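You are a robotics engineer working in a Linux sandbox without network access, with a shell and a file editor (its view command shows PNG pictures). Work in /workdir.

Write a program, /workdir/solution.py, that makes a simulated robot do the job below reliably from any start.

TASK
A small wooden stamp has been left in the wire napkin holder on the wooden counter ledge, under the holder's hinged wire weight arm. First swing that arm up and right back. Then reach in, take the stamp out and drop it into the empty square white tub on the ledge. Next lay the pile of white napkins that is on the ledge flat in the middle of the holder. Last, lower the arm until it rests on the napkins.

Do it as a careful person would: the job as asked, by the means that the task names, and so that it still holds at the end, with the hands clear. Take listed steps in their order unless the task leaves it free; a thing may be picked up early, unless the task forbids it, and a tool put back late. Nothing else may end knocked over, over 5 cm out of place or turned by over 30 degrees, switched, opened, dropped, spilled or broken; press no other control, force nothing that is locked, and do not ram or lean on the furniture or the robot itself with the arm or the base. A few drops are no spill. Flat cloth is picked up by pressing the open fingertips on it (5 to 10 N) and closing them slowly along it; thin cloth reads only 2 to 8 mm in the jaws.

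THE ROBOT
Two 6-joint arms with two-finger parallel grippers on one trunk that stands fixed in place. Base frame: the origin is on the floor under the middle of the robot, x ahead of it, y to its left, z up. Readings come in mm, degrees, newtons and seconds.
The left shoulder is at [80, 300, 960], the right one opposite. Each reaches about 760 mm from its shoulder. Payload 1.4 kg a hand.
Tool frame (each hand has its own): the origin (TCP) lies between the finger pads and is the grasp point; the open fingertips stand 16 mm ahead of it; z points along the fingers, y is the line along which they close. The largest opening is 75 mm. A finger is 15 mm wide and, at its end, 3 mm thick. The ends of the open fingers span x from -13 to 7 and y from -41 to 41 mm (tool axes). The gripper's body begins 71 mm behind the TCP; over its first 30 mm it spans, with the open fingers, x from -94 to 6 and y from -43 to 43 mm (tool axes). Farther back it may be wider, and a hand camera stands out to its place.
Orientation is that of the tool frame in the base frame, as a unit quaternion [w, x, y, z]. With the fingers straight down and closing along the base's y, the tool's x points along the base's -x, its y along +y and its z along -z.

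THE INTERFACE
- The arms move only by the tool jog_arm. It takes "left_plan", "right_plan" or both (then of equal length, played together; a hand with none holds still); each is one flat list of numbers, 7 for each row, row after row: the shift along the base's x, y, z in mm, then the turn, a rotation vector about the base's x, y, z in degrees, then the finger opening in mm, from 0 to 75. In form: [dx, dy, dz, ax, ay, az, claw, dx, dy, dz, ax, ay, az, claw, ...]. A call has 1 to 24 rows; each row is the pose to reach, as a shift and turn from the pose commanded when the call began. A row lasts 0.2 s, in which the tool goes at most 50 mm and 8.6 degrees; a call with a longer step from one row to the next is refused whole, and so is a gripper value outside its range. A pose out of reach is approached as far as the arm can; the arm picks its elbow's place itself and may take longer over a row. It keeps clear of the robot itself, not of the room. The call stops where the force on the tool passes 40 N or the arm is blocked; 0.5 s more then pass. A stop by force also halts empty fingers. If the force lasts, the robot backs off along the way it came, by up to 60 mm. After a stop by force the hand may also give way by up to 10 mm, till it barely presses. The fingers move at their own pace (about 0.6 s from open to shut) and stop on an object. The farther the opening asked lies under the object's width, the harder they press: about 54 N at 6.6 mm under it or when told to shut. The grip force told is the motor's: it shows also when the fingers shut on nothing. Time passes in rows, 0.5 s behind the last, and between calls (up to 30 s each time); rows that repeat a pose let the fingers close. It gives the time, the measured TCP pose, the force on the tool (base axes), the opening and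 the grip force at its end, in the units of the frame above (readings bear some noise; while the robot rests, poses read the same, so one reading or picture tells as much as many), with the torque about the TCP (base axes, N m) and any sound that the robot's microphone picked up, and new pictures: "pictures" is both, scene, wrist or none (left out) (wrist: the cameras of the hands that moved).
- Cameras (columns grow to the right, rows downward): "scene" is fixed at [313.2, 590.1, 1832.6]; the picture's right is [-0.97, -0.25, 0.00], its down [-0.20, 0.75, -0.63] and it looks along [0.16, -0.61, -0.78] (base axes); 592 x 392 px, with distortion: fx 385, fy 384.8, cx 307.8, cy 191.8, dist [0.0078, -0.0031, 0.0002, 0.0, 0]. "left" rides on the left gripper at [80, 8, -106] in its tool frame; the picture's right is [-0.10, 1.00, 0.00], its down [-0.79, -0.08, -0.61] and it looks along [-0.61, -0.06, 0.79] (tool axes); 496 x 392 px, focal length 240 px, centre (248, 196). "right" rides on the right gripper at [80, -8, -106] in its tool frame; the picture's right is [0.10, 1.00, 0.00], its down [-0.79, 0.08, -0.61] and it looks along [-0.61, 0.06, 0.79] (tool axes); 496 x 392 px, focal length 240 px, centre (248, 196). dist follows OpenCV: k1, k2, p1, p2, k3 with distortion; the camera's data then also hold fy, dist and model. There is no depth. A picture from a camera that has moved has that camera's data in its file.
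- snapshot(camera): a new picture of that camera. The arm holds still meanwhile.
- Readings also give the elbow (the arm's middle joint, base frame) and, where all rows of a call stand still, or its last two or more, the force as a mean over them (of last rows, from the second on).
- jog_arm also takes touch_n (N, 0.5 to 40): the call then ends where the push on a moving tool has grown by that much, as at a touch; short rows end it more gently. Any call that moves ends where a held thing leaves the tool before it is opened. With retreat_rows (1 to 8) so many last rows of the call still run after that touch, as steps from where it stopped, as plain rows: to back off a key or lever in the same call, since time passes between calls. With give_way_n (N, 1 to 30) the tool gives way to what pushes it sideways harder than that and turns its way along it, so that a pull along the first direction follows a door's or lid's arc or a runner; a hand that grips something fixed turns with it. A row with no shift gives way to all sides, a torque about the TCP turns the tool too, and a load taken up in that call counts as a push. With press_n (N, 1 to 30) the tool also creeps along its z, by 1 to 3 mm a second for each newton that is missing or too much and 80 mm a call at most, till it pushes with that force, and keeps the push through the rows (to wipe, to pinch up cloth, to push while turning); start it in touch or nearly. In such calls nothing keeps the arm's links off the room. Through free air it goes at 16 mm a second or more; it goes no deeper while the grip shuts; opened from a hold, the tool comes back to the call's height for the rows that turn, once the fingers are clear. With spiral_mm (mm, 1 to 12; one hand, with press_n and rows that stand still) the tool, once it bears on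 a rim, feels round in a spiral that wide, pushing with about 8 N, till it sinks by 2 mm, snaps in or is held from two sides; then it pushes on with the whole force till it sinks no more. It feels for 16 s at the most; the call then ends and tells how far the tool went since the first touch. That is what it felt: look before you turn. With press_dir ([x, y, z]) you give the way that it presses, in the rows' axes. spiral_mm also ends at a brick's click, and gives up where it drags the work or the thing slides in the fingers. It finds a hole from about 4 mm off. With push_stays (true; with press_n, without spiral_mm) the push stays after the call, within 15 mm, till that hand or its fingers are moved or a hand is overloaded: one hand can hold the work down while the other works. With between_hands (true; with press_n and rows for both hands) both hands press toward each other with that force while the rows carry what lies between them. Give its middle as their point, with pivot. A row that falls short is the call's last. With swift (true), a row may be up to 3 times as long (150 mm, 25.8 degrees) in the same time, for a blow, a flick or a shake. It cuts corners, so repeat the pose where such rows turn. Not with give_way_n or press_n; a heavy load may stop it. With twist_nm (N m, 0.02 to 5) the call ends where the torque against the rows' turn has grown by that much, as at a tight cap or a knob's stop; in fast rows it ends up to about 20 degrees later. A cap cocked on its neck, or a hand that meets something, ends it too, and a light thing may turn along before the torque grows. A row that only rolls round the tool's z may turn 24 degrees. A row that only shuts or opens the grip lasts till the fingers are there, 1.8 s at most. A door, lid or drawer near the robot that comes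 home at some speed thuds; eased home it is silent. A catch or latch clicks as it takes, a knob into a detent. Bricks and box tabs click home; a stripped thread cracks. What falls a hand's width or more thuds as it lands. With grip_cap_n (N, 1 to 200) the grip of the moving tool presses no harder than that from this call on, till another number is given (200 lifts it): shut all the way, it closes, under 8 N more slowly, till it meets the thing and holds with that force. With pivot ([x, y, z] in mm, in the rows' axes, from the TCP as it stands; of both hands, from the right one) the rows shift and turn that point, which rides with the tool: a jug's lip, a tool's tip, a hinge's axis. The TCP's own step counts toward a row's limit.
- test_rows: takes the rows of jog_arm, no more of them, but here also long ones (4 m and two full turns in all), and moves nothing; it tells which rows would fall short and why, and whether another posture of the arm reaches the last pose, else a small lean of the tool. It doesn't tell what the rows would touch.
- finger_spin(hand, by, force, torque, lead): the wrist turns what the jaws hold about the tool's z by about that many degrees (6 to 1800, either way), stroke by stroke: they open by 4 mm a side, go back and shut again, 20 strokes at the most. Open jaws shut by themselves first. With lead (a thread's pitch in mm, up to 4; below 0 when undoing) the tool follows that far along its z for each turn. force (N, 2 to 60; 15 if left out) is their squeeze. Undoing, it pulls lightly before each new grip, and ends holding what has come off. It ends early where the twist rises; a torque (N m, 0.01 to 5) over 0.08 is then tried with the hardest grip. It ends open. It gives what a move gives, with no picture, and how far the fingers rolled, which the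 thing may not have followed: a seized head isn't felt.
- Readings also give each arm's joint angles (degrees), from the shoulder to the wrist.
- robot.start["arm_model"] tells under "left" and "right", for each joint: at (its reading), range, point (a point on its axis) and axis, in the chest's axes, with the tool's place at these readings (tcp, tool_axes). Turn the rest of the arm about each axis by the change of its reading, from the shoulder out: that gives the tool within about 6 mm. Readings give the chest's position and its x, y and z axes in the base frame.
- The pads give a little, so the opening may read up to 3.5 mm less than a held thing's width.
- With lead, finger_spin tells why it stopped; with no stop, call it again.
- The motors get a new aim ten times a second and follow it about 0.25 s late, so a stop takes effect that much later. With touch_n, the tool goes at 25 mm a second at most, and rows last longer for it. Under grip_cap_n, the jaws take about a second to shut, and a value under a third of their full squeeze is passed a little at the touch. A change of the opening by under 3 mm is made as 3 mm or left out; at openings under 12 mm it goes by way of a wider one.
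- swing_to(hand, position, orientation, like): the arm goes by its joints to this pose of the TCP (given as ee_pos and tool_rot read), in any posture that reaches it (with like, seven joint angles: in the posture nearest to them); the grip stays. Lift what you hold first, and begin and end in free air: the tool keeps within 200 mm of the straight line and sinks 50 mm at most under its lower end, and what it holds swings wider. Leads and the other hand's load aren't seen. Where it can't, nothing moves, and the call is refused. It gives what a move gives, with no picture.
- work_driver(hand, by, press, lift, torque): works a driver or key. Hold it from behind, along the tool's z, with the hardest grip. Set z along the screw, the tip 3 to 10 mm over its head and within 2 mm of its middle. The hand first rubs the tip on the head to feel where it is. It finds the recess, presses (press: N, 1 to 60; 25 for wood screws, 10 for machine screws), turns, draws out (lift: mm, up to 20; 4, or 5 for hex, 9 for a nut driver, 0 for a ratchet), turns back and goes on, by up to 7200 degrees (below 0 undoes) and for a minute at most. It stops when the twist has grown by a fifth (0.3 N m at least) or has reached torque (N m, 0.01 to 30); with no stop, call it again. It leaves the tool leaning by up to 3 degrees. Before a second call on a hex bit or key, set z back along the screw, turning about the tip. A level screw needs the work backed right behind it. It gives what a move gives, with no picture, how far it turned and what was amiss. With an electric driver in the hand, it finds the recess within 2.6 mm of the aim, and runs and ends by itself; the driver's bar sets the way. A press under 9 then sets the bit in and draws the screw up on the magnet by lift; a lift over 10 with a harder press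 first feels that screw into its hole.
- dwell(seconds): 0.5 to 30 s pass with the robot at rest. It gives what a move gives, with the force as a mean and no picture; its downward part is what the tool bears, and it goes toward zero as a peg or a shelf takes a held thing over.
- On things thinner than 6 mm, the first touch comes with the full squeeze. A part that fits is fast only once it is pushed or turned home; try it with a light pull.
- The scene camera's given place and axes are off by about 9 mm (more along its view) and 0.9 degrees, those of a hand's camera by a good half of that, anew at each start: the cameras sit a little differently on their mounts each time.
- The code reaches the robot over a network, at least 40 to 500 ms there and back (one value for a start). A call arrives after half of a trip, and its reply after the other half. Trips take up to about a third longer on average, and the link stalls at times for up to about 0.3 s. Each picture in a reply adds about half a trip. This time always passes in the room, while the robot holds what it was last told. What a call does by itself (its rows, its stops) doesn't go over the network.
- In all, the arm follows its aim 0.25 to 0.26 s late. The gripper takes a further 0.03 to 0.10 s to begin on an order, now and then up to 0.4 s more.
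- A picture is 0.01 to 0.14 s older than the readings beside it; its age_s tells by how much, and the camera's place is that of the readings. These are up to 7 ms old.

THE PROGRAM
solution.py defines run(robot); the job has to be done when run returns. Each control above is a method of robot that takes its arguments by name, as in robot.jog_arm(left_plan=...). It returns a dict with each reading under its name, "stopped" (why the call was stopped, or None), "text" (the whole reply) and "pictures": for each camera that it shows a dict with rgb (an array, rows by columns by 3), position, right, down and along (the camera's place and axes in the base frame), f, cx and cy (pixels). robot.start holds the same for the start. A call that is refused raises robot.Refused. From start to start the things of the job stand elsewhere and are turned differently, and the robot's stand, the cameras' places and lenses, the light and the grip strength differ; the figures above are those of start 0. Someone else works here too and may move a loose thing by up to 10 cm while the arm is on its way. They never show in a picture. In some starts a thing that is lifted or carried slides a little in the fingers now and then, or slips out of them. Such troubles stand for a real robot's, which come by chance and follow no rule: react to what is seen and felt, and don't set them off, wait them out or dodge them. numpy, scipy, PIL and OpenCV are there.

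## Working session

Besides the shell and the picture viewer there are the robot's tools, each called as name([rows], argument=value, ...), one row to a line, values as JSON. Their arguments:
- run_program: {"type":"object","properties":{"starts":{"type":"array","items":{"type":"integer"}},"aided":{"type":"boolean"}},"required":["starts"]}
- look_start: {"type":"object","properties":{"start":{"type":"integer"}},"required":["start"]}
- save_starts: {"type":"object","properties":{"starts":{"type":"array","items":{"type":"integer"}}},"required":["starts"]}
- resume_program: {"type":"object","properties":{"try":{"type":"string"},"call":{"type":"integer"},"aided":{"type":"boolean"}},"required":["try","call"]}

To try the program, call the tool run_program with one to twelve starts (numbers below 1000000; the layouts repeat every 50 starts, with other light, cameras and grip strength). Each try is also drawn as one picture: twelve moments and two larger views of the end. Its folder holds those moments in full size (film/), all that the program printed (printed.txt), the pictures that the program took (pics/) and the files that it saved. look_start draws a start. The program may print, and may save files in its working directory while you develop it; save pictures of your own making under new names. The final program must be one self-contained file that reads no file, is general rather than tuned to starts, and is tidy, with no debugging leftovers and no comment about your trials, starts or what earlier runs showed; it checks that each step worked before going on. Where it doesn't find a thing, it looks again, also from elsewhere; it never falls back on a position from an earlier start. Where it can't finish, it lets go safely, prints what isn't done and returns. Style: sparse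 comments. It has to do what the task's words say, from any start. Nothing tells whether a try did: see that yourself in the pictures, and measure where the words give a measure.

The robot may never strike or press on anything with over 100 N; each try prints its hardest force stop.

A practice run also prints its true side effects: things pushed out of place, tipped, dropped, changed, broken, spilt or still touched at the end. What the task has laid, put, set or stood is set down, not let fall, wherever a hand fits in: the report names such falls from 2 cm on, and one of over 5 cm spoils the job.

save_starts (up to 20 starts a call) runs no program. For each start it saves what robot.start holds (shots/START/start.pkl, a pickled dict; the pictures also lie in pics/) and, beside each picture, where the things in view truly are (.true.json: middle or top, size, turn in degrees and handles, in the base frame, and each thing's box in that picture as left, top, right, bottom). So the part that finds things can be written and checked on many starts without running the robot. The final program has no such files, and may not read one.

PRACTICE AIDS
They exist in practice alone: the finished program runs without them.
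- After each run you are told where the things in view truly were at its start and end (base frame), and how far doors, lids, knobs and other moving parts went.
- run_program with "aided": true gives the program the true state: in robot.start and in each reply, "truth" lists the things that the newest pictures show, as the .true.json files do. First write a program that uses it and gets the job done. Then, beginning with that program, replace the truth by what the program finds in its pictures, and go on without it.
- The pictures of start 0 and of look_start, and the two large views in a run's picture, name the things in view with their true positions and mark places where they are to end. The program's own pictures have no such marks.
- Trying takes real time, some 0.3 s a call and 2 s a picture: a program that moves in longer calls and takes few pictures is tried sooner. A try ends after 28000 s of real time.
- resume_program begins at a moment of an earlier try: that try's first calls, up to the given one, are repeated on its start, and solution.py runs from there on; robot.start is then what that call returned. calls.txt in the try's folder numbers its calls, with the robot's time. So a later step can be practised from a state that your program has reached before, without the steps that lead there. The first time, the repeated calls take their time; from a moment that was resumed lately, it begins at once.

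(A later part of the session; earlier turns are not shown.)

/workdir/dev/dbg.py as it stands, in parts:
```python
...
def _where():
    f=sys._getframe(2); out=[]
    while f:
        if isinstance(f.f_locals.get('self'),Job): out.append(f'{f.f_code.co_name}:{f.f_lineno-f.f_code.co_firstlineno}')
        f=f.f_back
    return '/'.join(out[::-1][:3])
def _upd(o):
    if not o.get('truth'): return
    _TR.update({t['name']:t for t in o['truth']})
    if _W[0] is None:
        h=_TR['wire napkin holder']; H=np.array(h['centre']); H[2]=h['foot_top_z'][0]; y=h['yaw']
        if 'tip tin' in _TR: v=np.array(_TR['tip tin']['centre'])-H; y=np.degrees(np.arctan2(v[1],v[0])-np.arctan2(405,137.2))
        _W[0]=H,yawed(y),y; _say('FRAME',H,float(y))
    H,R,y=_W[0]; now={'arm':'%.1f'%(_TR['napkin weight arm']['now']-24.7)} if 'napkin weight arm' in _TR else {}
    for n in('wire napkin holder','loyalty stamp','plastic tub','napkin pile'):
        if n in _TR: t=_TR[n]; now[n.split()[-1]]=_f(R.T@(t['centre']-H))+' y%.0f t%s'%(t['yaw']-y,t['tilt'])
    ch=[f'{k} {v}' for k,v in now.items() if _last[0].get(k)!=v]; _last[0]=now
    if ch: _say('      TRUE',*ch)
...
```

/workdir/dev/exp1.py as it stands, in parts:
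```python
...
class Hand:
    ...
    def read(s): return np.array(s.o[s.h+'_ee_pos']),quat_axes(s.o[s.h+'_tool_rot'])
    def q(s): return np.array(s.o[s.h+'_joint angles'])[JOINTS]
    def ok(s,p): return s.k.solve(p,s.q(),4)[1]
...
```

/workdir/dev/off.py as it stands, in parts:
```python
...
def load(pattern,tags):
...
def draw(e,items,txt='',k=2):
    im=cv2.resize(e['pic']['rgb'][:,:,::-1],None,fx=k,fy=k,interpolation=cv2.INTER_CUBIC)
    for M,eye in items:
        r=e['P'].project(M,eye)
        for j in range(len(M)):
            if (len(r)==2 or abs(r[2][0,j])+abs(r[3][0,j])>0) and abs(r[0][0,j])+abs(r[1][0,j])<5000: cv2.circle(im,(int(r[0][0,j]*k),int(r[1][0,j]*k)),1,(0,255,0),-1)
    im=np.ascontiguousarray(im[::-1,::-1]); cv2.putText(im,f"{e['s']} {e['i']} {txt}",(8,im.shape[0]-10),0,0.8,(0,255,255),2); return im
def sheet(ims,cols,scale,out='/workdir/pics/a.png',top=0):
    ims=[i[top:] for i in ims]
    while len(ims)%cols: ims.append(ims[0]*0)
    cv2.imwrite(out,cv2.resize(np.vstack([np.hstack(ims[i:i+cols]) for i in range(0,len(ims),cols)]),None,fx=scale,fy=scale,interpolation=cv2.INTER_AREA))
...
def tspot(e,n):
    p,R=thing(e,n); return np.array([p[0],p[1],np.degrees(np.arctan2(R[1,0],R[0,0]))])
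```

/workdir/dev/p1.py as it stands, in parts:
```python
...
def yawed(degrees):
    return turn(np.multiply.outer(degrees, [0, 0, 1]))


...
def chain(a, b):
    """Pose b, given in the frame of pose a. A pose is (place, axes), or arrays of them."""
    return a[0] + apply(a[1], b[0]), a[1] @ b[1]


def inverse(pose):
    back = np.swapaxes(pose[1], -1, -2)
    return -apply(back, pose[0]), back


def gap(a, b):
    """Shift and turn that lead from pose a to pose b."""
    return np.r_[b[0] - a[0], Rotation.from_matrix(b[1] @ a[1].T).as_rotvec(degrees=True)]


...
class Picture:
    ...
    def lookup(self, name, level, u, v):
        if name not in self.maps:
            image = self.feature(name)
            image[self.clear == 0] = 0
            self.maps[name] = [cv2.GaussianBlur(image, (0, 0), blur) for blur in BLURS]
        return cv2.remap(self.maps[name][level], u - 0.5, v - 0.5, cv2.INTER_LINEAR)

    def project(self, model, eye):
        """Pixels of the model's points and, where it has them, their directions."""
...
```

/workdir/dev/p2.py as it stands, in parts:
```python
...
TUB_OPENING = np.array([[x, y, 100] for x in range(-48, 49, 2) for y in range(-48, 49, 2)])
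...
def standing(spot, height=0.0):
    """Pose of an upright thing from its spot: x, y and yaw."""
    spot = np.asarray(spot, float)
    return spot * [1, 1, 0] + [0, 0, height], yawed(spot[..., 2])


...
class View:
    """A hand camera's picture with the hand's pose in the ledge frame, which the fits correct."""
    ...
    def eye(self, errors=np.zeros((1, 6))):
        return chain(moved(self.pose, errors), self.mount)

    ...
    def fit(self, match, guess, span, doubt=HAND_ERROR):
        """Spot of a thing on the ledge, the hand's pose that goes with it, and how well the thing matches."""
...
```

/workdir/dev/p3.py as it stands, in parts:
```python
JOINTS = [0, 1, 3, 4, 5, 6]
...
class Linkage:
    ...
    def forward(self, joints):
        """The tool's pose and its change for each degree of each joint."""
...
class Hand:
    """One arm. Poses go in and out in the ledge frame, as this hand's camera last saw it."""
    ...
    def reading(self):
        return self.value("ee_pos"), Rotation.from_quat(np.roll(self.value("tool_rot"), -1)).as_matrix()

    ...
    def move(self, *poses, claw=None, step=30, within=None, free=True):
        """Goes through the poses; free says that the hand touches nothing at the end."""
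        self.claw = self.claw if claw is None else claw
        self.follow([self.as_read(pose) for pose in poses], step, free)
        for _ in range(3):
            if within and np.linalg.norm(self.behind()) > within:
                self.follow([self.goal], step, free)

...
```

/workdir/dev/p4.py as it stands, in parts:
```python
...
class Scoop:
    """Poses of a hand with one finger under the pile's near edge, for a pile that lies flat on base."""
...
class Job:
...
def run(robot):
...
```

```bash
cd /workdir && cat dev/sm.py; echo ------; cat dev/off.py; echo ------; cat dev/c20.py; echo -----; cat dev/lg.sh; ls runs; ls runs/016* | head -40; ls dev
```

```text
import sys,glob,re,numpy as np
# per run: true state at the end of each step
Q={}
for f in sorted(glob.glob(f'/workdir/runs/{sys.argv[1]}_*/log.txt'),key=lambda f:int(f.split('start')[1].split('/')[0])):
    T={}; out=[]; step=None; qs=[]
    def st():
        if not T: return ''
        g=lambda k:np.array(T[k][0]); h=g('holder'); s='H(%.0f %.0f y%s t%s)'%(*h[:2],*T['holder'][1:])
        if step=='raise_arm': return f"a{T['arm']} {s}"
        if step=='bin_stamp': return 'S-T(%.0f %.0f %.0f t%s) T(%.0f %.0f)'%(*(g('stamp')-g('tub')),T['stamp'][2],*(g('tub')-T0)[:2])
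        if step=='lay_pile': return 'P-H(%.0f %.0f z%.0f y%.0f t%s)'%(*(g('pile')-h)[:2],g('pile')[2],(float(T['pile'][1])+45)%90-45,T['pile'][2])
        if step=='lower_arm': return f"a{T['arm']} {s} P-H(%.0f %.0f)"%tuple((g('pile')-h)[:2])
        return ''
    for l in open(f):
        if 'TRUE' in l:
            for k,p,y,t in re.findall(r'(\w+) \(([^)]*)\) y(\S+) t(\S+)',l):
                if k=='tub' and k not in T: T0=np.array(p.split(),float)
                T[k]=[float(v) for v in p.split()],y,t
            m=re.search(r'arm (\S+)',l)
            if m: T['arm']=m[1]
            continue
        m=re.match(r'[LR] (?:\w+:\d+/)?(survey|raise_arm|bin_stamp|lay_pile|lower_arm)',l)
        if m and m[1]!=step: out.append(st()); step=m[1]
        if 'FAILED' in l: out.append('!!'+l[7:].strip()+'!!')
        m=re.search(r'fit_arm \((\S+) (\S+) (\S+)\) q (\S+)',l)
        m=re.search(r'angle (\S+)\.00 (\S+)',l)
        if m and len(sys.argv)>2: qs.append('A%s/%s'%(m[1],m[2][2:]))
        m=re.search(r'share (\S+)',l)
        if m and len(sys.argv)>2: qs.append('sh'+m[1][2:])
        m=re.search(r'(fit_arm|fit \w+|find \w+) .* q (\S+)',l)
        if m: Q.setdefault((m[1],tag),[]).append(round(100*float(m[2])))
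        m=re.search(r'look \d+ . (\S+)',l)
        if m: tag=re.sub(r'/(approach|locate|view_holder|view_side):\d+','',m[1])
    out.append(st()); print(f.split('start')[1].split('/')[0],' | '.join(o for o in out if o).replace(' t0','').replace(' y0','').replace(' y-0',''),*qs)
if len(sys.argv)>3:
    for k,v in Q.items(): v=sorted(v); print(*k,len(v),v[:3],v[len(v)//2],v[-1])
------
import sys,pickle,glob,json,time
sys.path.insert(0,'/workdir/dev')
from p1 import *
np.set_printoptions(suppress=True,precision=1,linewidth=200)
def true_frame(s):
    T={x['name']:x for x in json.load(open(f'/workdir/shots/{s%50}/pics/000_scene.true.json'))['things']}
    h=T['wire napkin holder']; H=np.array(h['centre']); H[2]=h['foot_top_z'][0]
    if 'tip tin' not in T: return H,yawed(h['yaw'])
    v=np.array(T['tip tin']['centre'])-H
    return H,yawed(np.degrees(np.arctan2(v[1],v[0])-np.arctan2(405,137.2)))
def load(pattern,tags):
    D=[]
    for f in sorted(glob.glob(f'/workdir/runs/{pattern}/log.pkl')):
        s=int(f.split('start')[1].split('/')[0]); W=true_frame(s)
        for i,e in enumerate(pickle.load(open(f,'rb'))[0]):
            if not(tags(e['tag'],i) if callable(tags) else e['tag'] in tags): continue
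            mt=e['mt'] if np.ndim(e['mt'][0])==1 else e['mt'][::-1]
            e.update(s=s,i=i,W=W,mt=mt,pose=chain(inverse(W),e['read']),P=hand_picture(e['pic'],mt,e['width'])); D.append(e)
    return D
def thing(e,n):
    t=e['truth'][n]; return chain(inverse(e['W']),(np.array([*t['centre'][:2],t['foot_top_z'][0]]),yawed(t['yaw'])))
def draw(e,items,txt='',k=2):
    im=cv2.resize(e['pic']['rgb'][:,:,::-1],None,fx=k,fy=k,interpolation=cv2.INTER_CUBIC)
    for M,eye in items:
        r=e['P'].project(M,eye)
        for j in range(len(M)):
            if (len(r)==2 or abs(r[2][0,j])+abs(r[3][0,j])>0) and abs(r[0][0,j])+abs(r[1][0,j])<5000: cv2.circle(im,(int(r[0][0,j]*k),int(r[1][0,j]*k)),1,(0,255,0),-1)
    im=np.ascontiguousarray(im[::-1,::-1]); cv2.putText(im,f"{e['s']} {e['i']} {txt}",(8,im.shape[0]-10),0,0.8,(0,255,255),2); return im
def sheet(ims,cols,scale,out='/workdir/pics/a.png',top=0):
    ims=[i[top:] for i in ims]
    while len(ims)%cols: ims.append(ims[0]*0)
    cv2.imwrite(out,cv2.resize(np.vstack([np.hstack(ims[i:i+cols]) for i in range(0,len(ims),cols)]),None,fx=scale,fy=scale,interpolation=cv2.INTER_AREA))
exec(open('/workdir/dev/p2.py').read())
def tspot(e,n):
    p,R=thing(e,n); return np.array([p[0],p[1],np.degrees(np.arctan2(R[1,0],R[0,0]))])
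------
from off import *
from multiprocessing import Pool
cv2.setNumThreads(1)
D=[e for e in load('015*',lambda t,i:t.startswith(('bin_stamp:18','bin_stamp:19','bin_stamp:25','bin_stamp:2/')) and i<13) if e['s']!=1 and (e['s'],e['i'])!=(7,12)]
def one(i):
    e=D[i]; v=View(e['P'],e['belief'],e['mt']); T=tspot(e,'plastic tub'); g=e['spots']['tub']
    if e['i'] in(10,11): v.picture.hide(np.array([[x,y,z] for x,z in[(-15,-10),(45,5),(25,50)] for y in(-20,20)]),e['mt'])
    sp,ps,q=v.fit(match_tub,g,[50,150,90]); d=sp-T; d[2]=(d[2]+45)%90-45; d[1]=sp[1]-g[1]
    return e['i'],np.r_[d,gap(e['belief'],ps)[[0,2]],q*100]
with Pool(2) as p: R=p.map(one,range(len(D)))
for i in(7,10,11,12):
    a=np.array([r[1] for r in R if r[0]==i]); print(i,'mean',a.mean(0),'sd',a.std(0),'q',np.sort(a[:,-1]).round())
-----
# run-dir from-regex to-regex
awk -v a="$2" -v b="${3:-ZZZZ}" '$0~a{p=1} p&&$0~b{exit} p' /workdir/runs/$1/log.txt | sed -E 's/^ +look ([0-9]+) .*/ [\1]/; s/(raise_arm|lay_pile|bin_stamp|lower_arm)://; s/^ +/ /' | awk '{if($0~/^ /)printf "%s",$0; else printf "\n%s",$0}' | cut -c1-230; echo
002_start1
005_start0
006_start0
007_start0
007_start21
007_start6
008_start0
009_start0
010_start1
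010_start10
010_start12
010_start2
010_start21
010_start3
010_start4
010_start40
010_start5
010_start7
010_start8
010_start9
011_start2
012_start2
013_start2
014_start0
014_start2
014_start21
015_start1
015_start2
015_start3
015_start4
015_start5
015_start6
015_start7
015_start8
016_start1
016_start10
016_start11
016_start12
016_start13
016_start14
016_start15
016_start7
016_start8
016_start9
runs/016_start1:
calls.txt
film
film.png
log.pkl
log.txt
pics
printed.txt
solution.py

runs/016_start10:
calls.txt
film
film.png
log.pkl
log.txt
pics
printed.txt
solution.py

runs/016_start11:
calls.txt
film
film.png
log.pkl
log.txt
pics
printed.txt
solution.py

runs/016_start12:
calls.txt
film
film.png
log.pkl
log.txt
pics
printed.txt
solution.py

arm1.py
ba0.py
base.py
c1.py
c10.py
c11.py
c12.py
c13.py
c14.py
c15.py
c16.py
c17.py
c18.py
c19.py
c2.py
c20.py
c3.py
c4.py
c5.py
c6.py
c7.py
c8.py
c9.py
dbg.py
ed.py
errs.pkl
exp1.py
eyes.pkl
fake.py
fing.py
hold.py
jo.py
kin.py
lg.sh
m1.py
m2.py
mk.sh
mont.py
mot0.py
off.py
p1.py
p2.py
p3.py
p4.py
pile_eyes.pkl
poses.pkl
prof.py
reach.py
reach2.py
show.py
sm.py
t1.py
views.pkl
vis0.py
x1.py
zoom.py
```

```bash
cd /workdir && python dev/sm.py 016 1 1; cat dev/reach2.py; cat dev/fake.py
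```

```text
1 a96.4 H(1 -0) | S-T(0 2 -12) T(-5 -2) | !!the napkins don't lie flat in the holder!! | P-H(6 -19 z22 y-4) | !!the weight arm doesn't rest on the napkins!! | !!the weight arm doesn't rest on the napkins!! | !!the weight arm doesn't rest on the napkins!! | a-18.9 H(2 -1) P-H(7 -19) sh05 A21/56 A16/43 A88/32 A15/65 A18/65 A21/52 A21/50 A16/46 A24/43 A17/44 A24/40 A15/43
7 a97.3 H(0 0) | !!the right hand was stopped (out of reach)!! | S-T(-5 3 -12) T(2 -3) | P-H(2 -1 z22 y-2) | a-18.9 H(2 0) P-H(2 -2) sh05 A22/37 A93/42 A-19/44
8 a95.7 H(3 -2) | S-T(-7 25 -11 t49) T(-2 4) | P-H(4 -2 z22) | a-18.9 H(3 -1) P-H(4 -2) sh08 A19/46 A96/50 A23/46 A-18/55
9 a95.9 H(2 -0 y-1) | !!the stamp is not in the tub!! | !!the stamp is not in sight!! | !!the stamp is not in sight!! | S-T(-5 -4 -12) T(1 0) sh02 sh02 sh02
10 a97.1 H(-0 1 y1) | S-T(-2 -7 -12) T(0 0) | !!the napkins don't lie flat in the holder!! | P-H(-4 3 z22) | a-18.9 H(4 1 y1) P-H(-4 3) sh05 A25/46 A94/35 A92/42 A22/39 A-19/36
11 a97.1 H(0 0) | S-T(1 -6 -12) T(-1 -1) | P-H(-5 -0 z22 y-1) | a-18.9 H(2 -1) P-H(-5 -0) sh07 A18/56 A95/50 A-20/50
12 a96.3 H(1 -1) | S-T(-4 -3 -12) T(1 1) | P-H(-3 -2 z22 y-1) | a-18.9 H(2 -1 y-1) P-H(-3 -2) sh04 A21/61 A96/42 A21/56 A-21/47
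13 a96.8 H(1 -0) | !!the right hand was stopped (out of reach)!! | !!the right hand was stopped (out of reach)!! | !!the right hand was stopped (out of reach)!! | S-T(10 189 -2) T(0 0) sh00
14 a96.9 H(-0 2 y1) | S-T(6 -3 -12) T(2 -2) | P-H(7 -3 z22 y-2) | a-18.9 H(2 3 y1) P-H(8 -3) sh06 A22/48 A93/54 A-19/48
15 a94.7 H(5 2 y1) | S-T(-8 -3 -12) T(-1 -1) | P-H(12 -5 z22 y-4) | a-18.9 H(5 2 y1) P-H(12 -5) sh05 A22/47 A17/42 A17/37 A-20/43
fit holder survey:10 20 [49, 57, 59] 78 99
fit holder raise_arm:2 10 [85, 86, 86] 91 110
find stamp raise_arm:2 10 [55, 64, 74] 80 91
fit holder raise_arm:9 20 [92, 93, 93] 106 115
fit_arm raise_arm:14 10 [56, 57, 57] 61 72
fit_arm raise_arm:20 10 [51, 57, 61] 68 73
fit tub bin_stamp:2 14 [61, 81, 86] 93 102
fit holder bin_stamp:5/take_stamp:10 12 [78, 83, 83] 96 110
find stamp bin_stamp:5/take_stamp:10 12 [8, 13, 56] 82 96
fit holder bin_stamp:5/take_stamp:12 10 [93, 95, 96] 100 110
find stamp bin_stamp:5/take_stamp:12 10 [58, 68, 81] 91 100
fit tub bin_stamp:6/drop_stamp:7 13 [47, 50, 50] 57 68
fit tub bin_stamp:7/stamp_in_tub:6 9 [74, 77, 81] 90 97
fit holder lay_pile:2/pile_in_holder:1 10 [89, 92, 96] 108 120
find pile lay_pile:2/pile_in_holder:1 10 [32, 33, 43] 47 57
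fit holder lay_pile:10/pile_in_holder:1 13 [74, 76, 78] 87 97
find pile lay_pile:10/pile_in_holder:1 13 [30, 47, 72] 84 88
fit pile lay_pile:3 8 [70, 76, 86] 89 97
fit pile lay_pile:4/slide_to_edge:8 31 [86, 87, 87] 92 107
fit pile lay_pile:4/slide_to_edge:16/drag:20 16 [72, 81, 85] 88 106
fit pile lay_pile:5/take_pile:8 8 [94, 97, 98] 102 110
fit holder lay_pile:7 8 [75, 76, 81] 85 93
fit holder lower_arm:2 10 [75, 77, 77] 83 92
fit holder lower_arm:3 20 [60, 67, 69] 74 83
fit_arm lower_arm:5 14 [21, 34, 36] 55 69
fit_arm lower_arm:7 8 [44, 55, 57] 59 70
fit holder lower_arm:13/arm_rests:2 15 [72, 73, 75] 84 94
fit pile lay_pile:4/slide_to_edge:14/drag:20 5 [76, 88, 93] 93 99
fit tub bin_stamp:3/stamp_in_tub:6 3 [78, 90, 97] 90 97
import sys; sys.path.insert(0,'dev')
from kin import *
np.set_printoptions(suppress=True,precision=0,linewidth=200)
d=pickle.load(open('shots/0/start.pkl','rb'))
k=Kin(d['arm_model']['left'])
for roll in (90,-90):
  for pitch in (-10,0,10,20,30):
    row=[]
    for y in (180,300,400):
        ok=[]
        q=np.array([0,60,60,-20,90,roll*1.])
        for x in range(700,300,-10):
            q,e=k.ik(np.array([x,y,965]),ori(0,pitch,roll),q)
            if e<1: ok.append(x); ql=q.copy()
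        row.append((min(ok) if ok else None,ql))
    print(roll,pitch,row)
import pickle,os,sys,numpy as np
os.chdir('/tmp'); exec(open('/workdir/solution.py').read())
class R:
    Refused=Exception
    def __init__(s): s.start=pickle.load(open('/workdir/shots/2/start.pkl','rb')); s.o=dict(s.start)
    def jog_arm(s,**k):
        s.o=dict(s.o); s.o['stopped']=None
        for h in('left','right'):
            if h+'_plan' in k:
                r=np.array(k[h+'_plan'][-7:]); s.o[h+'_ee_pos']=s.o[h+'_ee_pos']+r[:3]; s.o[h+'_width']=r[6] or 13
                s.o[h+'_tool_rot']=np.roll((Rotation.from_rotvec(r[3:6],degrees=True)*Rotation.from_quat(np.roll(s.o[h+'_tool_rot'],-1))).as_quat(),1)
        return s.o
    def snapshot(s,camera): return s.start
View.fit=lambda s,m,g,*a,**k:(np.array({'holder':[0,0,0.],'tub':[0,-250,0.],'pile':[-59,260,0.]}[m.__name__[6:]]),s.pose,1.)
run(R()); print(open('/tmp/log.txt').read()[-600:])
```

View /workdir/runs/016_start7/film.png

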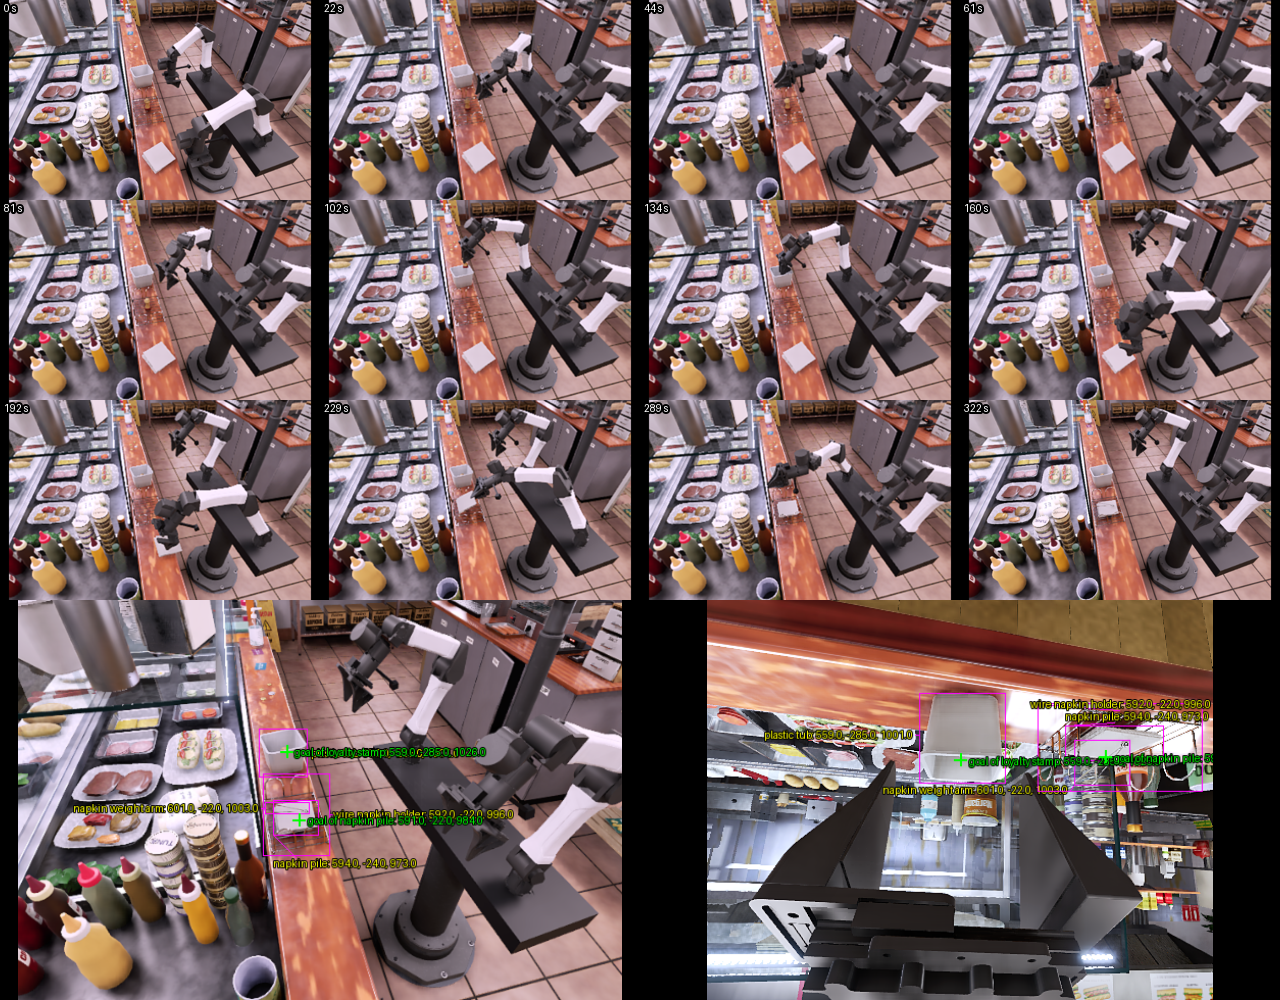

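```bash
cd /workdir && sh dev/lg.sh 016_start13 'take_stamp:1[0-9]' 'ZZZ' | sed -n 1,40p
```

```text
R 5/take_stamp:10/view_holder:3 (-112 13.2 138) p47 lag (-1.5 -0.6 -3.5) w75.0 [8] fit holder (0.9 54 0.1) err (1.3 0.0 1.5 0.7 0.3 1.3) q 1.02 find stamp (-0.5 -9.5 -0.3) q 0.93
R 5/take_stamp:11 (-45 37 85) p35 lag (2.6 -0.2 6.7) w75.0 [9] fit holder (2.4 53 1.5) err (-0.1 0.0 -0.2 0.1 0.6 0.9) q 0.96 find stamp (-1.4 -10.0 1.8) q 0.92
R 5/take_stamp:13 (2.5 45 69) p33 lag (-2.8 -1.6 -5.3) w65.0
R 5/take_stamp:13 (-2.4 43 56) p35 lag (2.1 0.3 7.6) w65.0
R 5/take_stamp:13 (1.5 44 74) p32 lag (-1.8 -0.9 -10.8) w65.0
FAILED the right hand was stopped (out of reach)
R 5/take_stamp:13 (0.3 44 83) p31 lag (0.0 0.0 0.0) w65.0 right hand out of reach, approached as far as the arm can: row 1 (row 1: the arm is stretched; short by 9.0 mm and 0.0 degrees)
R withdraw:5 (-28 41 109) p31 lag (-5.3 -2.5 -5.0) w65.0
R withdraw:7 (-33 37 157) p28 lag (3.6 2.2 -13.6) w65.0
R withdraw:9/park:2 (-283 -297 197) p49 lag (-3.1 -0.6 -9.3) w75.0
R 2/view_side:2 (-138 -148 173) p51 lag (-2.3 1.6 5.4) w75.0 [10] fit tub (-13.8 -146 -14.4) err (-1.2 0.0 -1.6 -0.5 -1.0 -1.5) q 1.02
R 3/stamp_in_tub:6/approach:4 (-43 -124 170) p47 lag (4.1 2.2 4.7) w75.0 [11] fit tub (-13.1 -150 -14.8) err (0.3 0.0 0.2 -1.6 -1.9 -1.7) q 0.78 share 0.00
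FAILED the right hand was stopped (out of reach)
R 5/take_stamp:10/view_holder:3 (-90 -73 161) p51 lag (0.0 0.0 0.0) w75.0 right hand out of reach, approached as far as the arm can: row 9 (row 9: the arm can't take that pose from this posture; short by 11.0 mm and 5.0 degrees)
FAILED the right hand was stopped (out of reach)
R withdraw:5 (-93 -75 164) p51 lag (0.0 0.0 0.0) w75.0 right hand out of reach, approached as far as the arm can: row 1 (row 1: the arm can't take that pose from this posture; short by 9.0 mm and 0.0 degrees)
```

```bash
cd /workdir && cat > dev/dry.py <<'EOF'
# kinematic dry run on all layouts: perception replaced by the truth
import pickle,os,sys,json,numpy as np
from multiprocessing import Pool
src=''.join(open(f'/workdir/dev/p{i}.py').read() for i in (1,2,3,4))
for a in sys.argv[1:]:
    if '=>' in a: x,y=a.split('=>'); assert x in src; src=src.replace(x,y)
exec(src)
def truth(s):
    T={x['name']:x for x in json.load(open(f'/workdir/shots/{s}/pics/000_scene.true.json'))['things']}
    h=T['wire napkin holder']; H=np.array(h['centre']); H[2]=h['foot_top_z'][0]; y=h['yaw']; W=H,yawed(y)
    g=lambda n:np.r_[(W[1].T@(T[n]['centre']-H))[:2],T[n]['yaw']-y]
    return W,{'holder':np.zeros(3),'tub':g('plastic tub'),'pile':g('napkin pile')}
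class R:
    Refused=KeyboardInterrupt
    def __init__(s,n): s.start=pickle.load(open(f'/workdir/shots/{n}/start.pkl','rb')); s.o=dict(s.start)
    def jog_arm(s,**k):
        s.o=dict(s.o); s.o['stopped']=None
        for h in('left','right'):
            if h+'_plan' in k:
                H=getattr(G['job'],h); s.o[h+'_ee_pos']=H.goal[0]; s.o[h+'_width']=k[h+'_plan'][-1] or 13
                s.o[h+'_tool_rot']=np.roll(Rotation.from_matrix(H.goal[1]).as_quat(),1)
                q=np.array(s.o[h+'_joint angles'],float); q[JOINTS]=G['q']; s.o[h+'_joint angles']=q
        return s.o
G={}
def where():
    f=sys._getframe(2); out=[]
    while f:
        if isinstance(f.f_locals.get('self'),(Job,Scoop,Swing)): out.append(f'{f.f_code.co_name}:{f.f_lineno-f.f_code.co_firstlineno}')
        f=f.f_back
    return '/'.join(out[:2][::-1])
_solve=Linkage.solve
def solve(s,pose,j,m):
    q,ok=_solve(s,pose,j,m)
    if m==3:
        G['q']=q
        if not ok:
            e=gap(s.forward(q)[0],pose); w=where(); G['miss'][w]=np.maximum(G['miss'].get(w,0),[np.linalg.norm(e[:3]),np.linalg.norm(e[3:])])
    return q,ok
Linkage.solve=solve
Hand.find_mount=lambda s,d:None
Hand.look=lambda s:View(None,chain(inverse(G['W']),s.reading()),None)
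View.fit=lambda s,m,g,*a,**k:(G['T'][m.__name__[6:]].copy(),s.pose,1.)
View.find=lambda s,m,*a,**k:(np.array([-2,-10,0.]),1.) if m is match_stamp else (np.zeros(3),G.get('laid',0))
View.coloured_share=lambda *a:1; View.fit_arm=lambda *a:(np.zeros(3),1); View.arm_angle=lambda *a:(-19,1)
def feel(s,poses,*a): s.move(*poses[:max(1,len(poses)-6)]); return True
Hand.feel=feel
_drag=Job.drag
def drag(s,t,*a): _drag(s,t,*a); G['T']['pile']=t
Job.drag=drag
_lay=Scoop.lay
def lay(s,b): _lay(s,b); G['laid']=1
Scoop.lay=lay
_init=Job.__init__
def init(s,r): G['job']=s; _init(s,r)
Job.__init__=init
def one(n):
    G.clear(); G['W'],G['T']=truth(n); G['miss']={}; out=[]
    globals()['print']=lambda *a:out.append(' '.join(map(str,a)))
    run(R(n)); j=G['job']
    return n,G['W'][0].round(),(j.swing.hand.name[0],j.swing.yaw,j.swing.top_pitch,j.swing.low_pitch) if j.swing else None,(j.scoop.tilt,j.scoop.heading) if j.scoop else None,j.stamp_pitch,set(out),{k:v.round().tolist() for k,v in G['miss'].items() if v[0]>2 or v[1]>4}
with Pool(2) as p: Rs=p.map(one,range(50))
for r in Rs:
    if r[5] or r[6] or '-a' in sys.argv: sys.stdout.write(' '.join(map(str,r))+'\n')
EOF
export OMP_NUM_THREADS=1; time python dev/dry.py 'self.range[2, 0] = 18=>self.range[2, 0] = 26'
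```

```text
8 [588.  69. 956.] ('l', 0, 10, 35) (28, 0) 34 set() {'stamp_in_tub:6/approach:4': [13.0, 1.0]}
9 [586.  20. 951.] ('l', 5, 5, 35) (28, 0) 42 set() {'stamp_in_tub:6/approach:4': [14.0, 1.0]}
20 [581.   3. 946.] ('l', 5, 5, 35) (28, 0) 42 set() {'stamp_in_tub:6/approach:4': [8.0, 0.0]}
41 [580. -45. 955.] ('r', 0, 10, 35) (28, 0) 42 set() {'stamp_in_tub:6/approach:4': [11.0, 1.0]}
real	0m19.755s
user	0m34.936s
sys	0m0.162s
```

```bash
cd /workdir && python - <<'EOF'
import pickle,numpy as np
np.set_printoptions(suppress=True,precision=1,linewidth=220)
L,P=pickle.load(open('runs/016_start13/log.pkl','rb'))
for p in P[-14:]: print(p['tag'][-28:],p['q'],'lead',p['lead'].round(1),'s',p['sense'].round(),'sag',p['sag'].round(1))
d=pickle.load(open('shots/0/start.pkl','rb')); print(d['arm_model']['right']['range'],d['arm_model']['right']['axis'],d['arm_model']['right']['point'],d['arm_model']['right']['at'])
import glob
S=np.array([np.r_[p['sag'],p['q']] for f in glob.glob('runs/016*/log.pkl') for p in pickle.load(open(f,'rb'))[1]])
print(np.percentile(S,[0,1,5,50,95,99,100],axis=0))
EOF
```

```text
bin_stamp:2/view_side:2 [11.4 13.6 61.2 66.2 92.8  7.2] lead [ 0.1  1.  -1.3  0.5 -0.   0.2] s [ 1.  1. -1.  1.  1.  1.] sag [-0.   0.1  0.  -0.1 -0.4 -0.2]
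/take_stamp:10/view_holder:3 [38.2 47.3 17.9 74.  99.9 14.6] lead [ 0.2  0.   1.3 -1.   0.1 -0.1] s [ 1.  1. -1. -1.  1.  1.] sag [-0.   0.4 -0.6  0.1 -0.4 -0.1]
bin_stamp:5/take_stamp:11 [ 39.3  44.3  44.8  40.4 111.1  17.3] lead [ 0.1  0.5  0.1 -0.7  0.2  0.1] s [ 1.  1.  1. -1.  1.  1.] sag [ 0.  -0.   0.6 -0.2 -0.3 -0.1]
bin_stamp:5/take_stamp:13 [ 37.2  62.1  17.1  47.  110.4  16. ] lead [-0.1  3.  -5.3  3.1 -0.1 -0.1] s [-1.  1. -1. -1. -1. -1.] sag [-0.  -0.  -0.1 -0.3 -0.2 -0.1]
bin_stamp:5/take_stamp:13 [ 37.5  61.3  20.5  46.9 111.1  16.2] lead [-0.1  2.  -5.7  3.   0.1  0.5] s [ 1. -1.  1. -1.  1.  1.] sag [ 0.   0.8 -1.5  1.4  0.1  0.1]
bin_stamp:5/take_stamp:13 [ 37.3  59.5  21.5  44.7 110.9  16.4] lead [-0.1  3.7 -9.7  5.1 -0.3  0.2] s [-1. -1.  1. -1. -1.  1.] sag [ 0.   0.8 -4.7  1.4  0.1  0.1]
bin_stamp:5/take_stamp:13 [ 37.4  59.6  19.7  45.7 111.1  16.6] lead [-0.1  1.4 -9.   4.7 -0.3 -0.2] s [-1.  1. -1.  1. -1. -1.] sag [ 0.   0.8 -8.6  4.3  0.   0.1]
withdraw:5 [ 38.9  47.1  37.3  40.5 112.3  17.5] lead [ 0.3 -1.7 -3.6  1.8  0.4  0.4] s [ 1. -1.  1. -1.  1.  1.] sag [ 0.   0.8 -8.6  4.3  0.   0.1]
withdraw:7 [ 38.9  48.1  25.8  47.6 111.7  15.9] lead [ 0.   1.9 -9.1  4.3 -0.2 -0.6] s [-1. -1. -1. -1. -1. -1.] sag [ 0.1 -0.9 -4.8  2.6  0.   0.2]
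withdraw:9/park:2 [  0.9 -16.7  85.8  70.8  91.2  -0.4] lead [-1.   0.8 -7.6  4.2 -1.4 -0.1] s [-1. -1. -1.  1. -1. -1.] sag [  0.1   2.7 -10.2   5.5   0.1  -0.2]
bin_stamp:2/view_side:2 [ 24.   21.3  51.2  71.3 103.8  18.5] lead [ 0.1  1.5 -8.5  4.8  0.2  0.6] s [ 1.  1. -1.  1.  1.  1.] sag [-0.6  1.6 -7.9  4.3 -0.7  0. ]
:3/stamp_in_tub:6/approach:4 [ 27.7  32.6  44.5  61.7 100.4 -81.8] lead [ -1.1   5.4 -16.8  11.8  -3.3  -0.3] s [-1.  1. -1.  1. -1. -1.] sag [-0.2  1.3 -8.1  4.4 -0.3  0.3]
/take_stamp:10/view_holder:3 [ 29.2  43.8  17.8  79.7  88.4 -33.6] lead [ -0.6  16.5 -40.2  22.6  -2.5   0.3] s [ 1. -1.  1. -1. -1.  1.] sag [ -0.7  17.  -40.7  23.   -2.2  -0. ]
withdraw:5 [ 29.1  43.9  16.7  80.6  88.4 -33.6] lead [ -0.6  16.5 -40.2  23.3  -2.1   0.1] s [ 1. -1.  1.  1.  0.  0.] sag [ -0.7  17.  -40.7  23.   -2.2  -0. ]
[[-148.0, 173.0], [-88.0, 118.0], [0.0, 0.0], [2.0, 175.0], [-88.0, 88.0], [2.0, 178.0], [-118.0, 118.0]] [[0.0, 0.0, 1.0], [-0.0052, 1.0, 0.0], [0.0, 0.0, 0.0], [-0.0052, 1.0, 0.0], [-0.0052, 1.0, 0.0], [-1.0, -0.0052, -0.0023], [0.0023, -0.0044, -1.0]] [[60.0, -300.0, -40.9], [80.0, -299.9, 0.0], [80.0, -299.9, 0.0], [116.5, -299.7, 261.5], [349.5, -298.5, 164.7], [389.1, -298.3, 90.8], [349.7, -298.6, 55.4]] [0.3, 7.95, 0.0, 118.37, 53.55, 90.25, -0.3]
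[[  -0.7   -0.9  -40.7   -1.4   -2.2   -0.4  -33.1  -38.8   15.6  -30.1   67.4 -102.9]
 [  -0.6   -0.7   -5.    -0.9   -0.9   -0.3  -15.3  -19.2   17.7  -22.6   77.3  -92. ]
 [  -0.2   -0.4   -1.1   -0.6   -0.4   -0.2  -10.9  -15.9   29.1   -4.6   82.8  -83.2]
 [  -0.     0.    -0.1   -0.     0.     0.    29.5   28.1   67.7   32.1  112.2    5.2]
 [   0.1    0.5    0.5    0.5    0.2    0.3   43.8   46.8  118.5   69.1  128.2   25.2]
 [   0.2    1.7    0.9    2.6    0.3    0.7   51.1   59.5  144.    81.   137.4   27.1]
 [   0.3   17.     2.3   23.     0.4    0.7   59.4   62.1  159.5   84.8  146.8   39.4]]
```

```bash
cd /workdir && export OMP_NUM_THREADS=1; python dev/dry.py 'self.range[2, 0] = 18=>self.range[2, 0] = 30' -a | awk '$2+0>-1' | grep -E "\[(59|60|58)" 
```

```text
1 [592. 106. 946.] ('l', 0, 10, 35) (28, 0) 30 set() {}
4 [594.  -8. 962.] ('r', 10, 5, 35) (28, 0) 42 set() {}
7 [590. -22. 951.] ('r', 5, 5, 35) (28, 0) 42 set() {}
8 [588.  69. 956.] ('l', 0, 10, 35) (28, 0) 34 set() {'stamp_in_tub:6/approach:4': [21.0, 2.0]}
9 [586.  20. 951.] ('l', 5, 5, 35) (28, 0) 42 set() {}
10 [585. -61. 948.] ('r', 0, 10, 35) (28, 0) 42 set() {}
13 [597.  62. 950.] ('l', 0, 10, 35) (28, 0) 34 set() {}
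15 [582. -22. 955.] ('r', 5, 5, 35) (28, 0) 42 set() {}
16 [605.   4. 949.] ('l', 10, 5, 35) (28, 0) 42 set() {}
18 [592.  71. 959.] ('l', 0, 10, 35) (28, 0) 34 set() {}
19 [602. -36. 960.] ('r', 5, 5, 35) (28, 0) 42 set() {'stamp_in_tub:6/approach:4': [9.0, 1.0]}
20 [581.   3. 946.] ('l', 5, 5, 35) (28, 0) 42 set() {}
24 [584. 119. 965.] ('l', 0, 10, 35) (28, 0) 26 set() {}
28 [609. -36. 958.] ('r', 5, 5, 35) (28, 0) 42 set() {}
32 [583.  10. 959.] ('l', 5, 5, 35) (28, 0) 42 set() {}
33 [604.  91. 955.] ('l', 0, 10, 35) (28, 0) 30 set() {}
35 [588. -12. 964.] ('r', 5, 5, 35) (28, 0) 42 set() {}
38 [593.  31. 962.] ('l', 5, 5, 35) (28, 0) 38 set() {'stamp_in_tub:6/approach:4': [15.0, 1.0]}
41 [580. -45. 955.] ('r', 0, 10, 35) (28, 0) 42 set() {'stamp_in_tub:6/approach:4': [18.0, 1.0]}
43 [586.   2. 959.] ('l', 10, 5, 35) (28, 0) 42 set() {'stamp_in_tub:6/approach:4': [12.0, 1.0]}
45 [603.  73. 948.] ('l', 0, 10, 35) (28, 0) 34 set() {}
46 [601.   6. 955.] ('l', 10, 5, 35) (28, 0) 42 set() {}
```

```bash
cd /workdir && export OMP_NUM_THREADS=1; cat > dev/c21.py <<'EOF'
from off import *
D=load('016*',lambda t,i:'stamp_in_tub' in t)
seen=set(); ims=[]
for e in D:
    if e['s'] in seen: continue
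    seen.add(e['s']); ims.append(draw(e,[],'p%.0f'%np.degrees(np.arcsin(-e['belief'][1][2,2])),k=1))
sheet(ims[:9],3,0.8)
EOF
cd dev && python c21.py
```

```text
(no output)
```

View /workdir/pics/a.png

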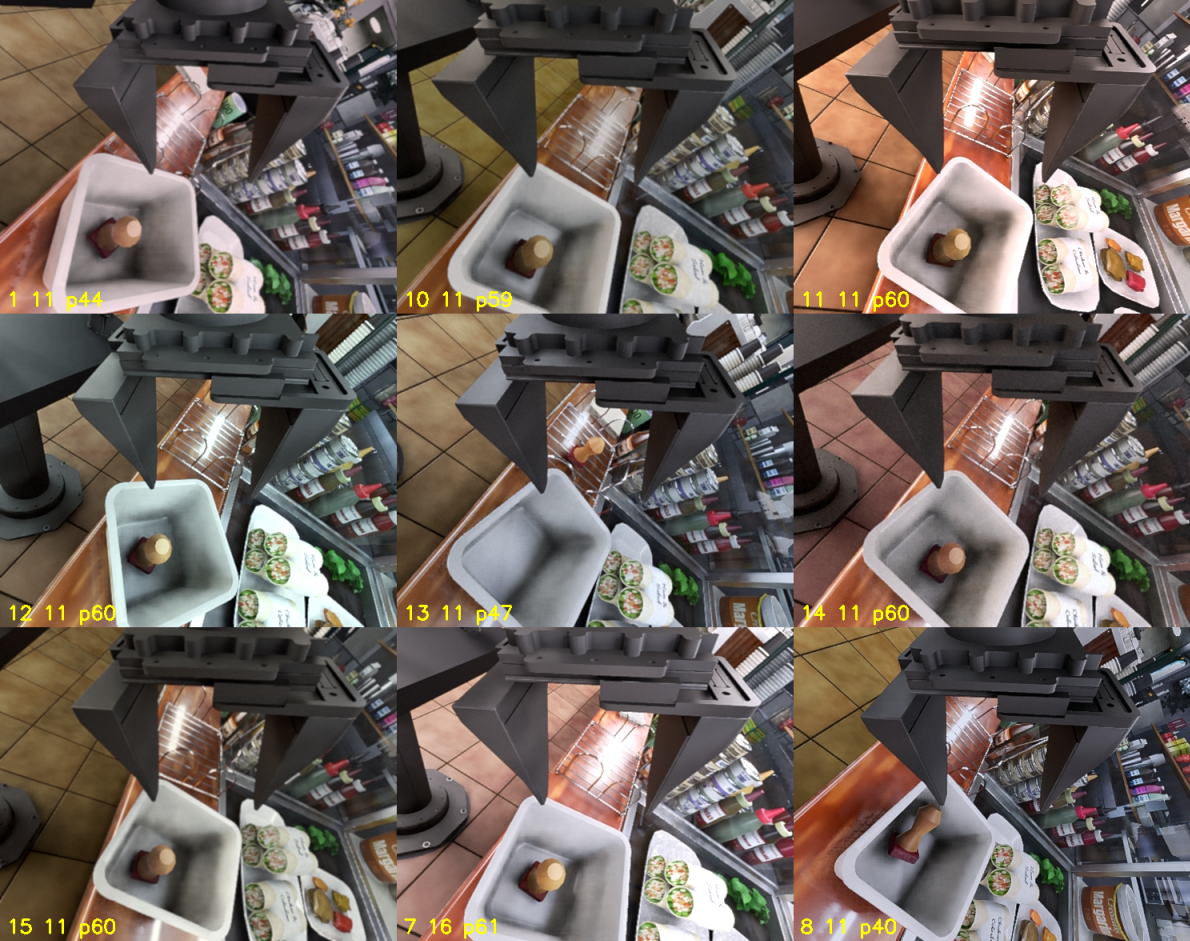

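```bash
cd /workdir && export OMP_NUM_THREADS=1; cat > dev/c21.py <<'EOF'
from off import *
D=load('016_start9',lambda t,i:'stamp_in_tub' in t)[:1]
ims=[draw(e,[],'p%.0f'%np.degrees(np.arcsin(-e['belief'][1][2,2])),k=1) for e in D]
for s in (1,8):
  D=load(f'016_start{s}',lambda t,i:'slide_to_edge' in t or 'take_pile' in t)
  ims+=[draw(e,[],'y%.0f'%tspot(e,'napkin pile')[2],k=1) for e in (D[-3:] if s==1 else D[-2:])]
sheet(ims[:6],3,1)
EOF
cd dev && python c21.py
```

```text
(no output)
```

View /workdir/pics/a.png

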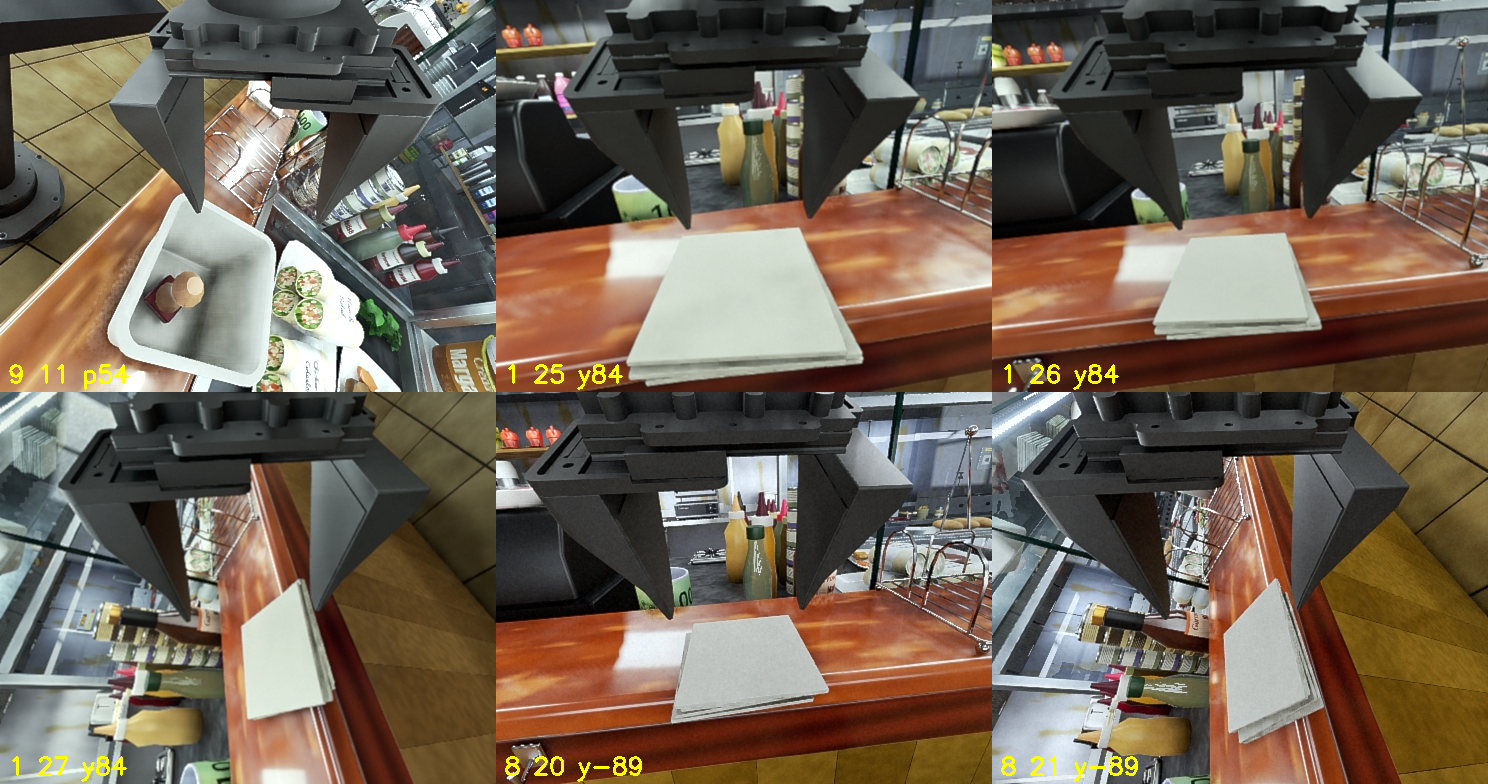

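```bash
cd /workdir && export OMP_NUM_THREADS=1; cat > dev/c21.py <<'EOF'
from off import *
D=load('01[56]*',lambda t,i:'take_pile' in t)
ims=[]
for e in D:
    v=View(e['P'],e['belief'],e['mt']); sp=e['spots']['pile']
    u,w=e['P'].project(np.array([[0,0,8.]]),chain(inverse(standing(sp)),v.eye()))
    u,w=int(u[0,0]),int(w[0,0]); im=np.pad(e['pic']['rgb'][:,:,::-1],((100,100),(100,100),(0,0)))[w+10:w+190,u+35:u+165]
    im=np.ascontiguousarray(np.rot90(cv2.resize(im,None,fx=2.7,fy=2.7,interpolation=cv2.INTER_CUBIC),1))
    y=tspot(e,'napkin pile')[2]; cv2.putText(im,f"{e['s']} y{y:.0f}",(5,20),0,0.7,(0,255,255),2); ims.append((y,im))
ims=[i for y,i in sorted(ims,key=lambda a:a[0])]; print(len(ims))
sheet([ims[i] for i in np.linspace(0,len(ims)-1,9).round().astype(int)],3,1)
for e in load('01[3-6]*',lambda t,i:'stamp_in_tub' in t):
    v=View(e['P'],e['belief'],e['mt']); sp,v.pose,q=v.fit(match_tub,e['spots']['tub'],[40,100,20])
    w=v.picture.lookup('white',3,*v.picture.project(TUB_OPENING,chain(inverse(standing(sp)),v.eye())))
    print(e['s'],[round(float((w<t).mean()),3) for t in(-0.3,0,0.3,0.6)])
EOF
cd dev && python c21.py
```

```text
8
1 [0.049, 0.067, 0.083, 0.11]
10 [0.053, 0.06, 0.082, 0.115]
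11 [0.071, 0.085, 0.13, 0.195]
12 [0.044, 0.055, 0.07, 0.087]
13 [0.0, 0.0, 0.025, 0.028]
14 [0.058, 0.071, 0.095, 0.136]
15 [0.05, 0.068, 0.09, 0.148]
7 [0.049, 0.056, 0.09, 0.102]
8 [0.082, 0.105, 0.195, 0.224]
9 [0.018, 0.038, 0.073, 0.092]
9 [0.019, 0.042, 0.067, 0.08]
9 [0.017, 0.037, 0.094, 0.107]
```

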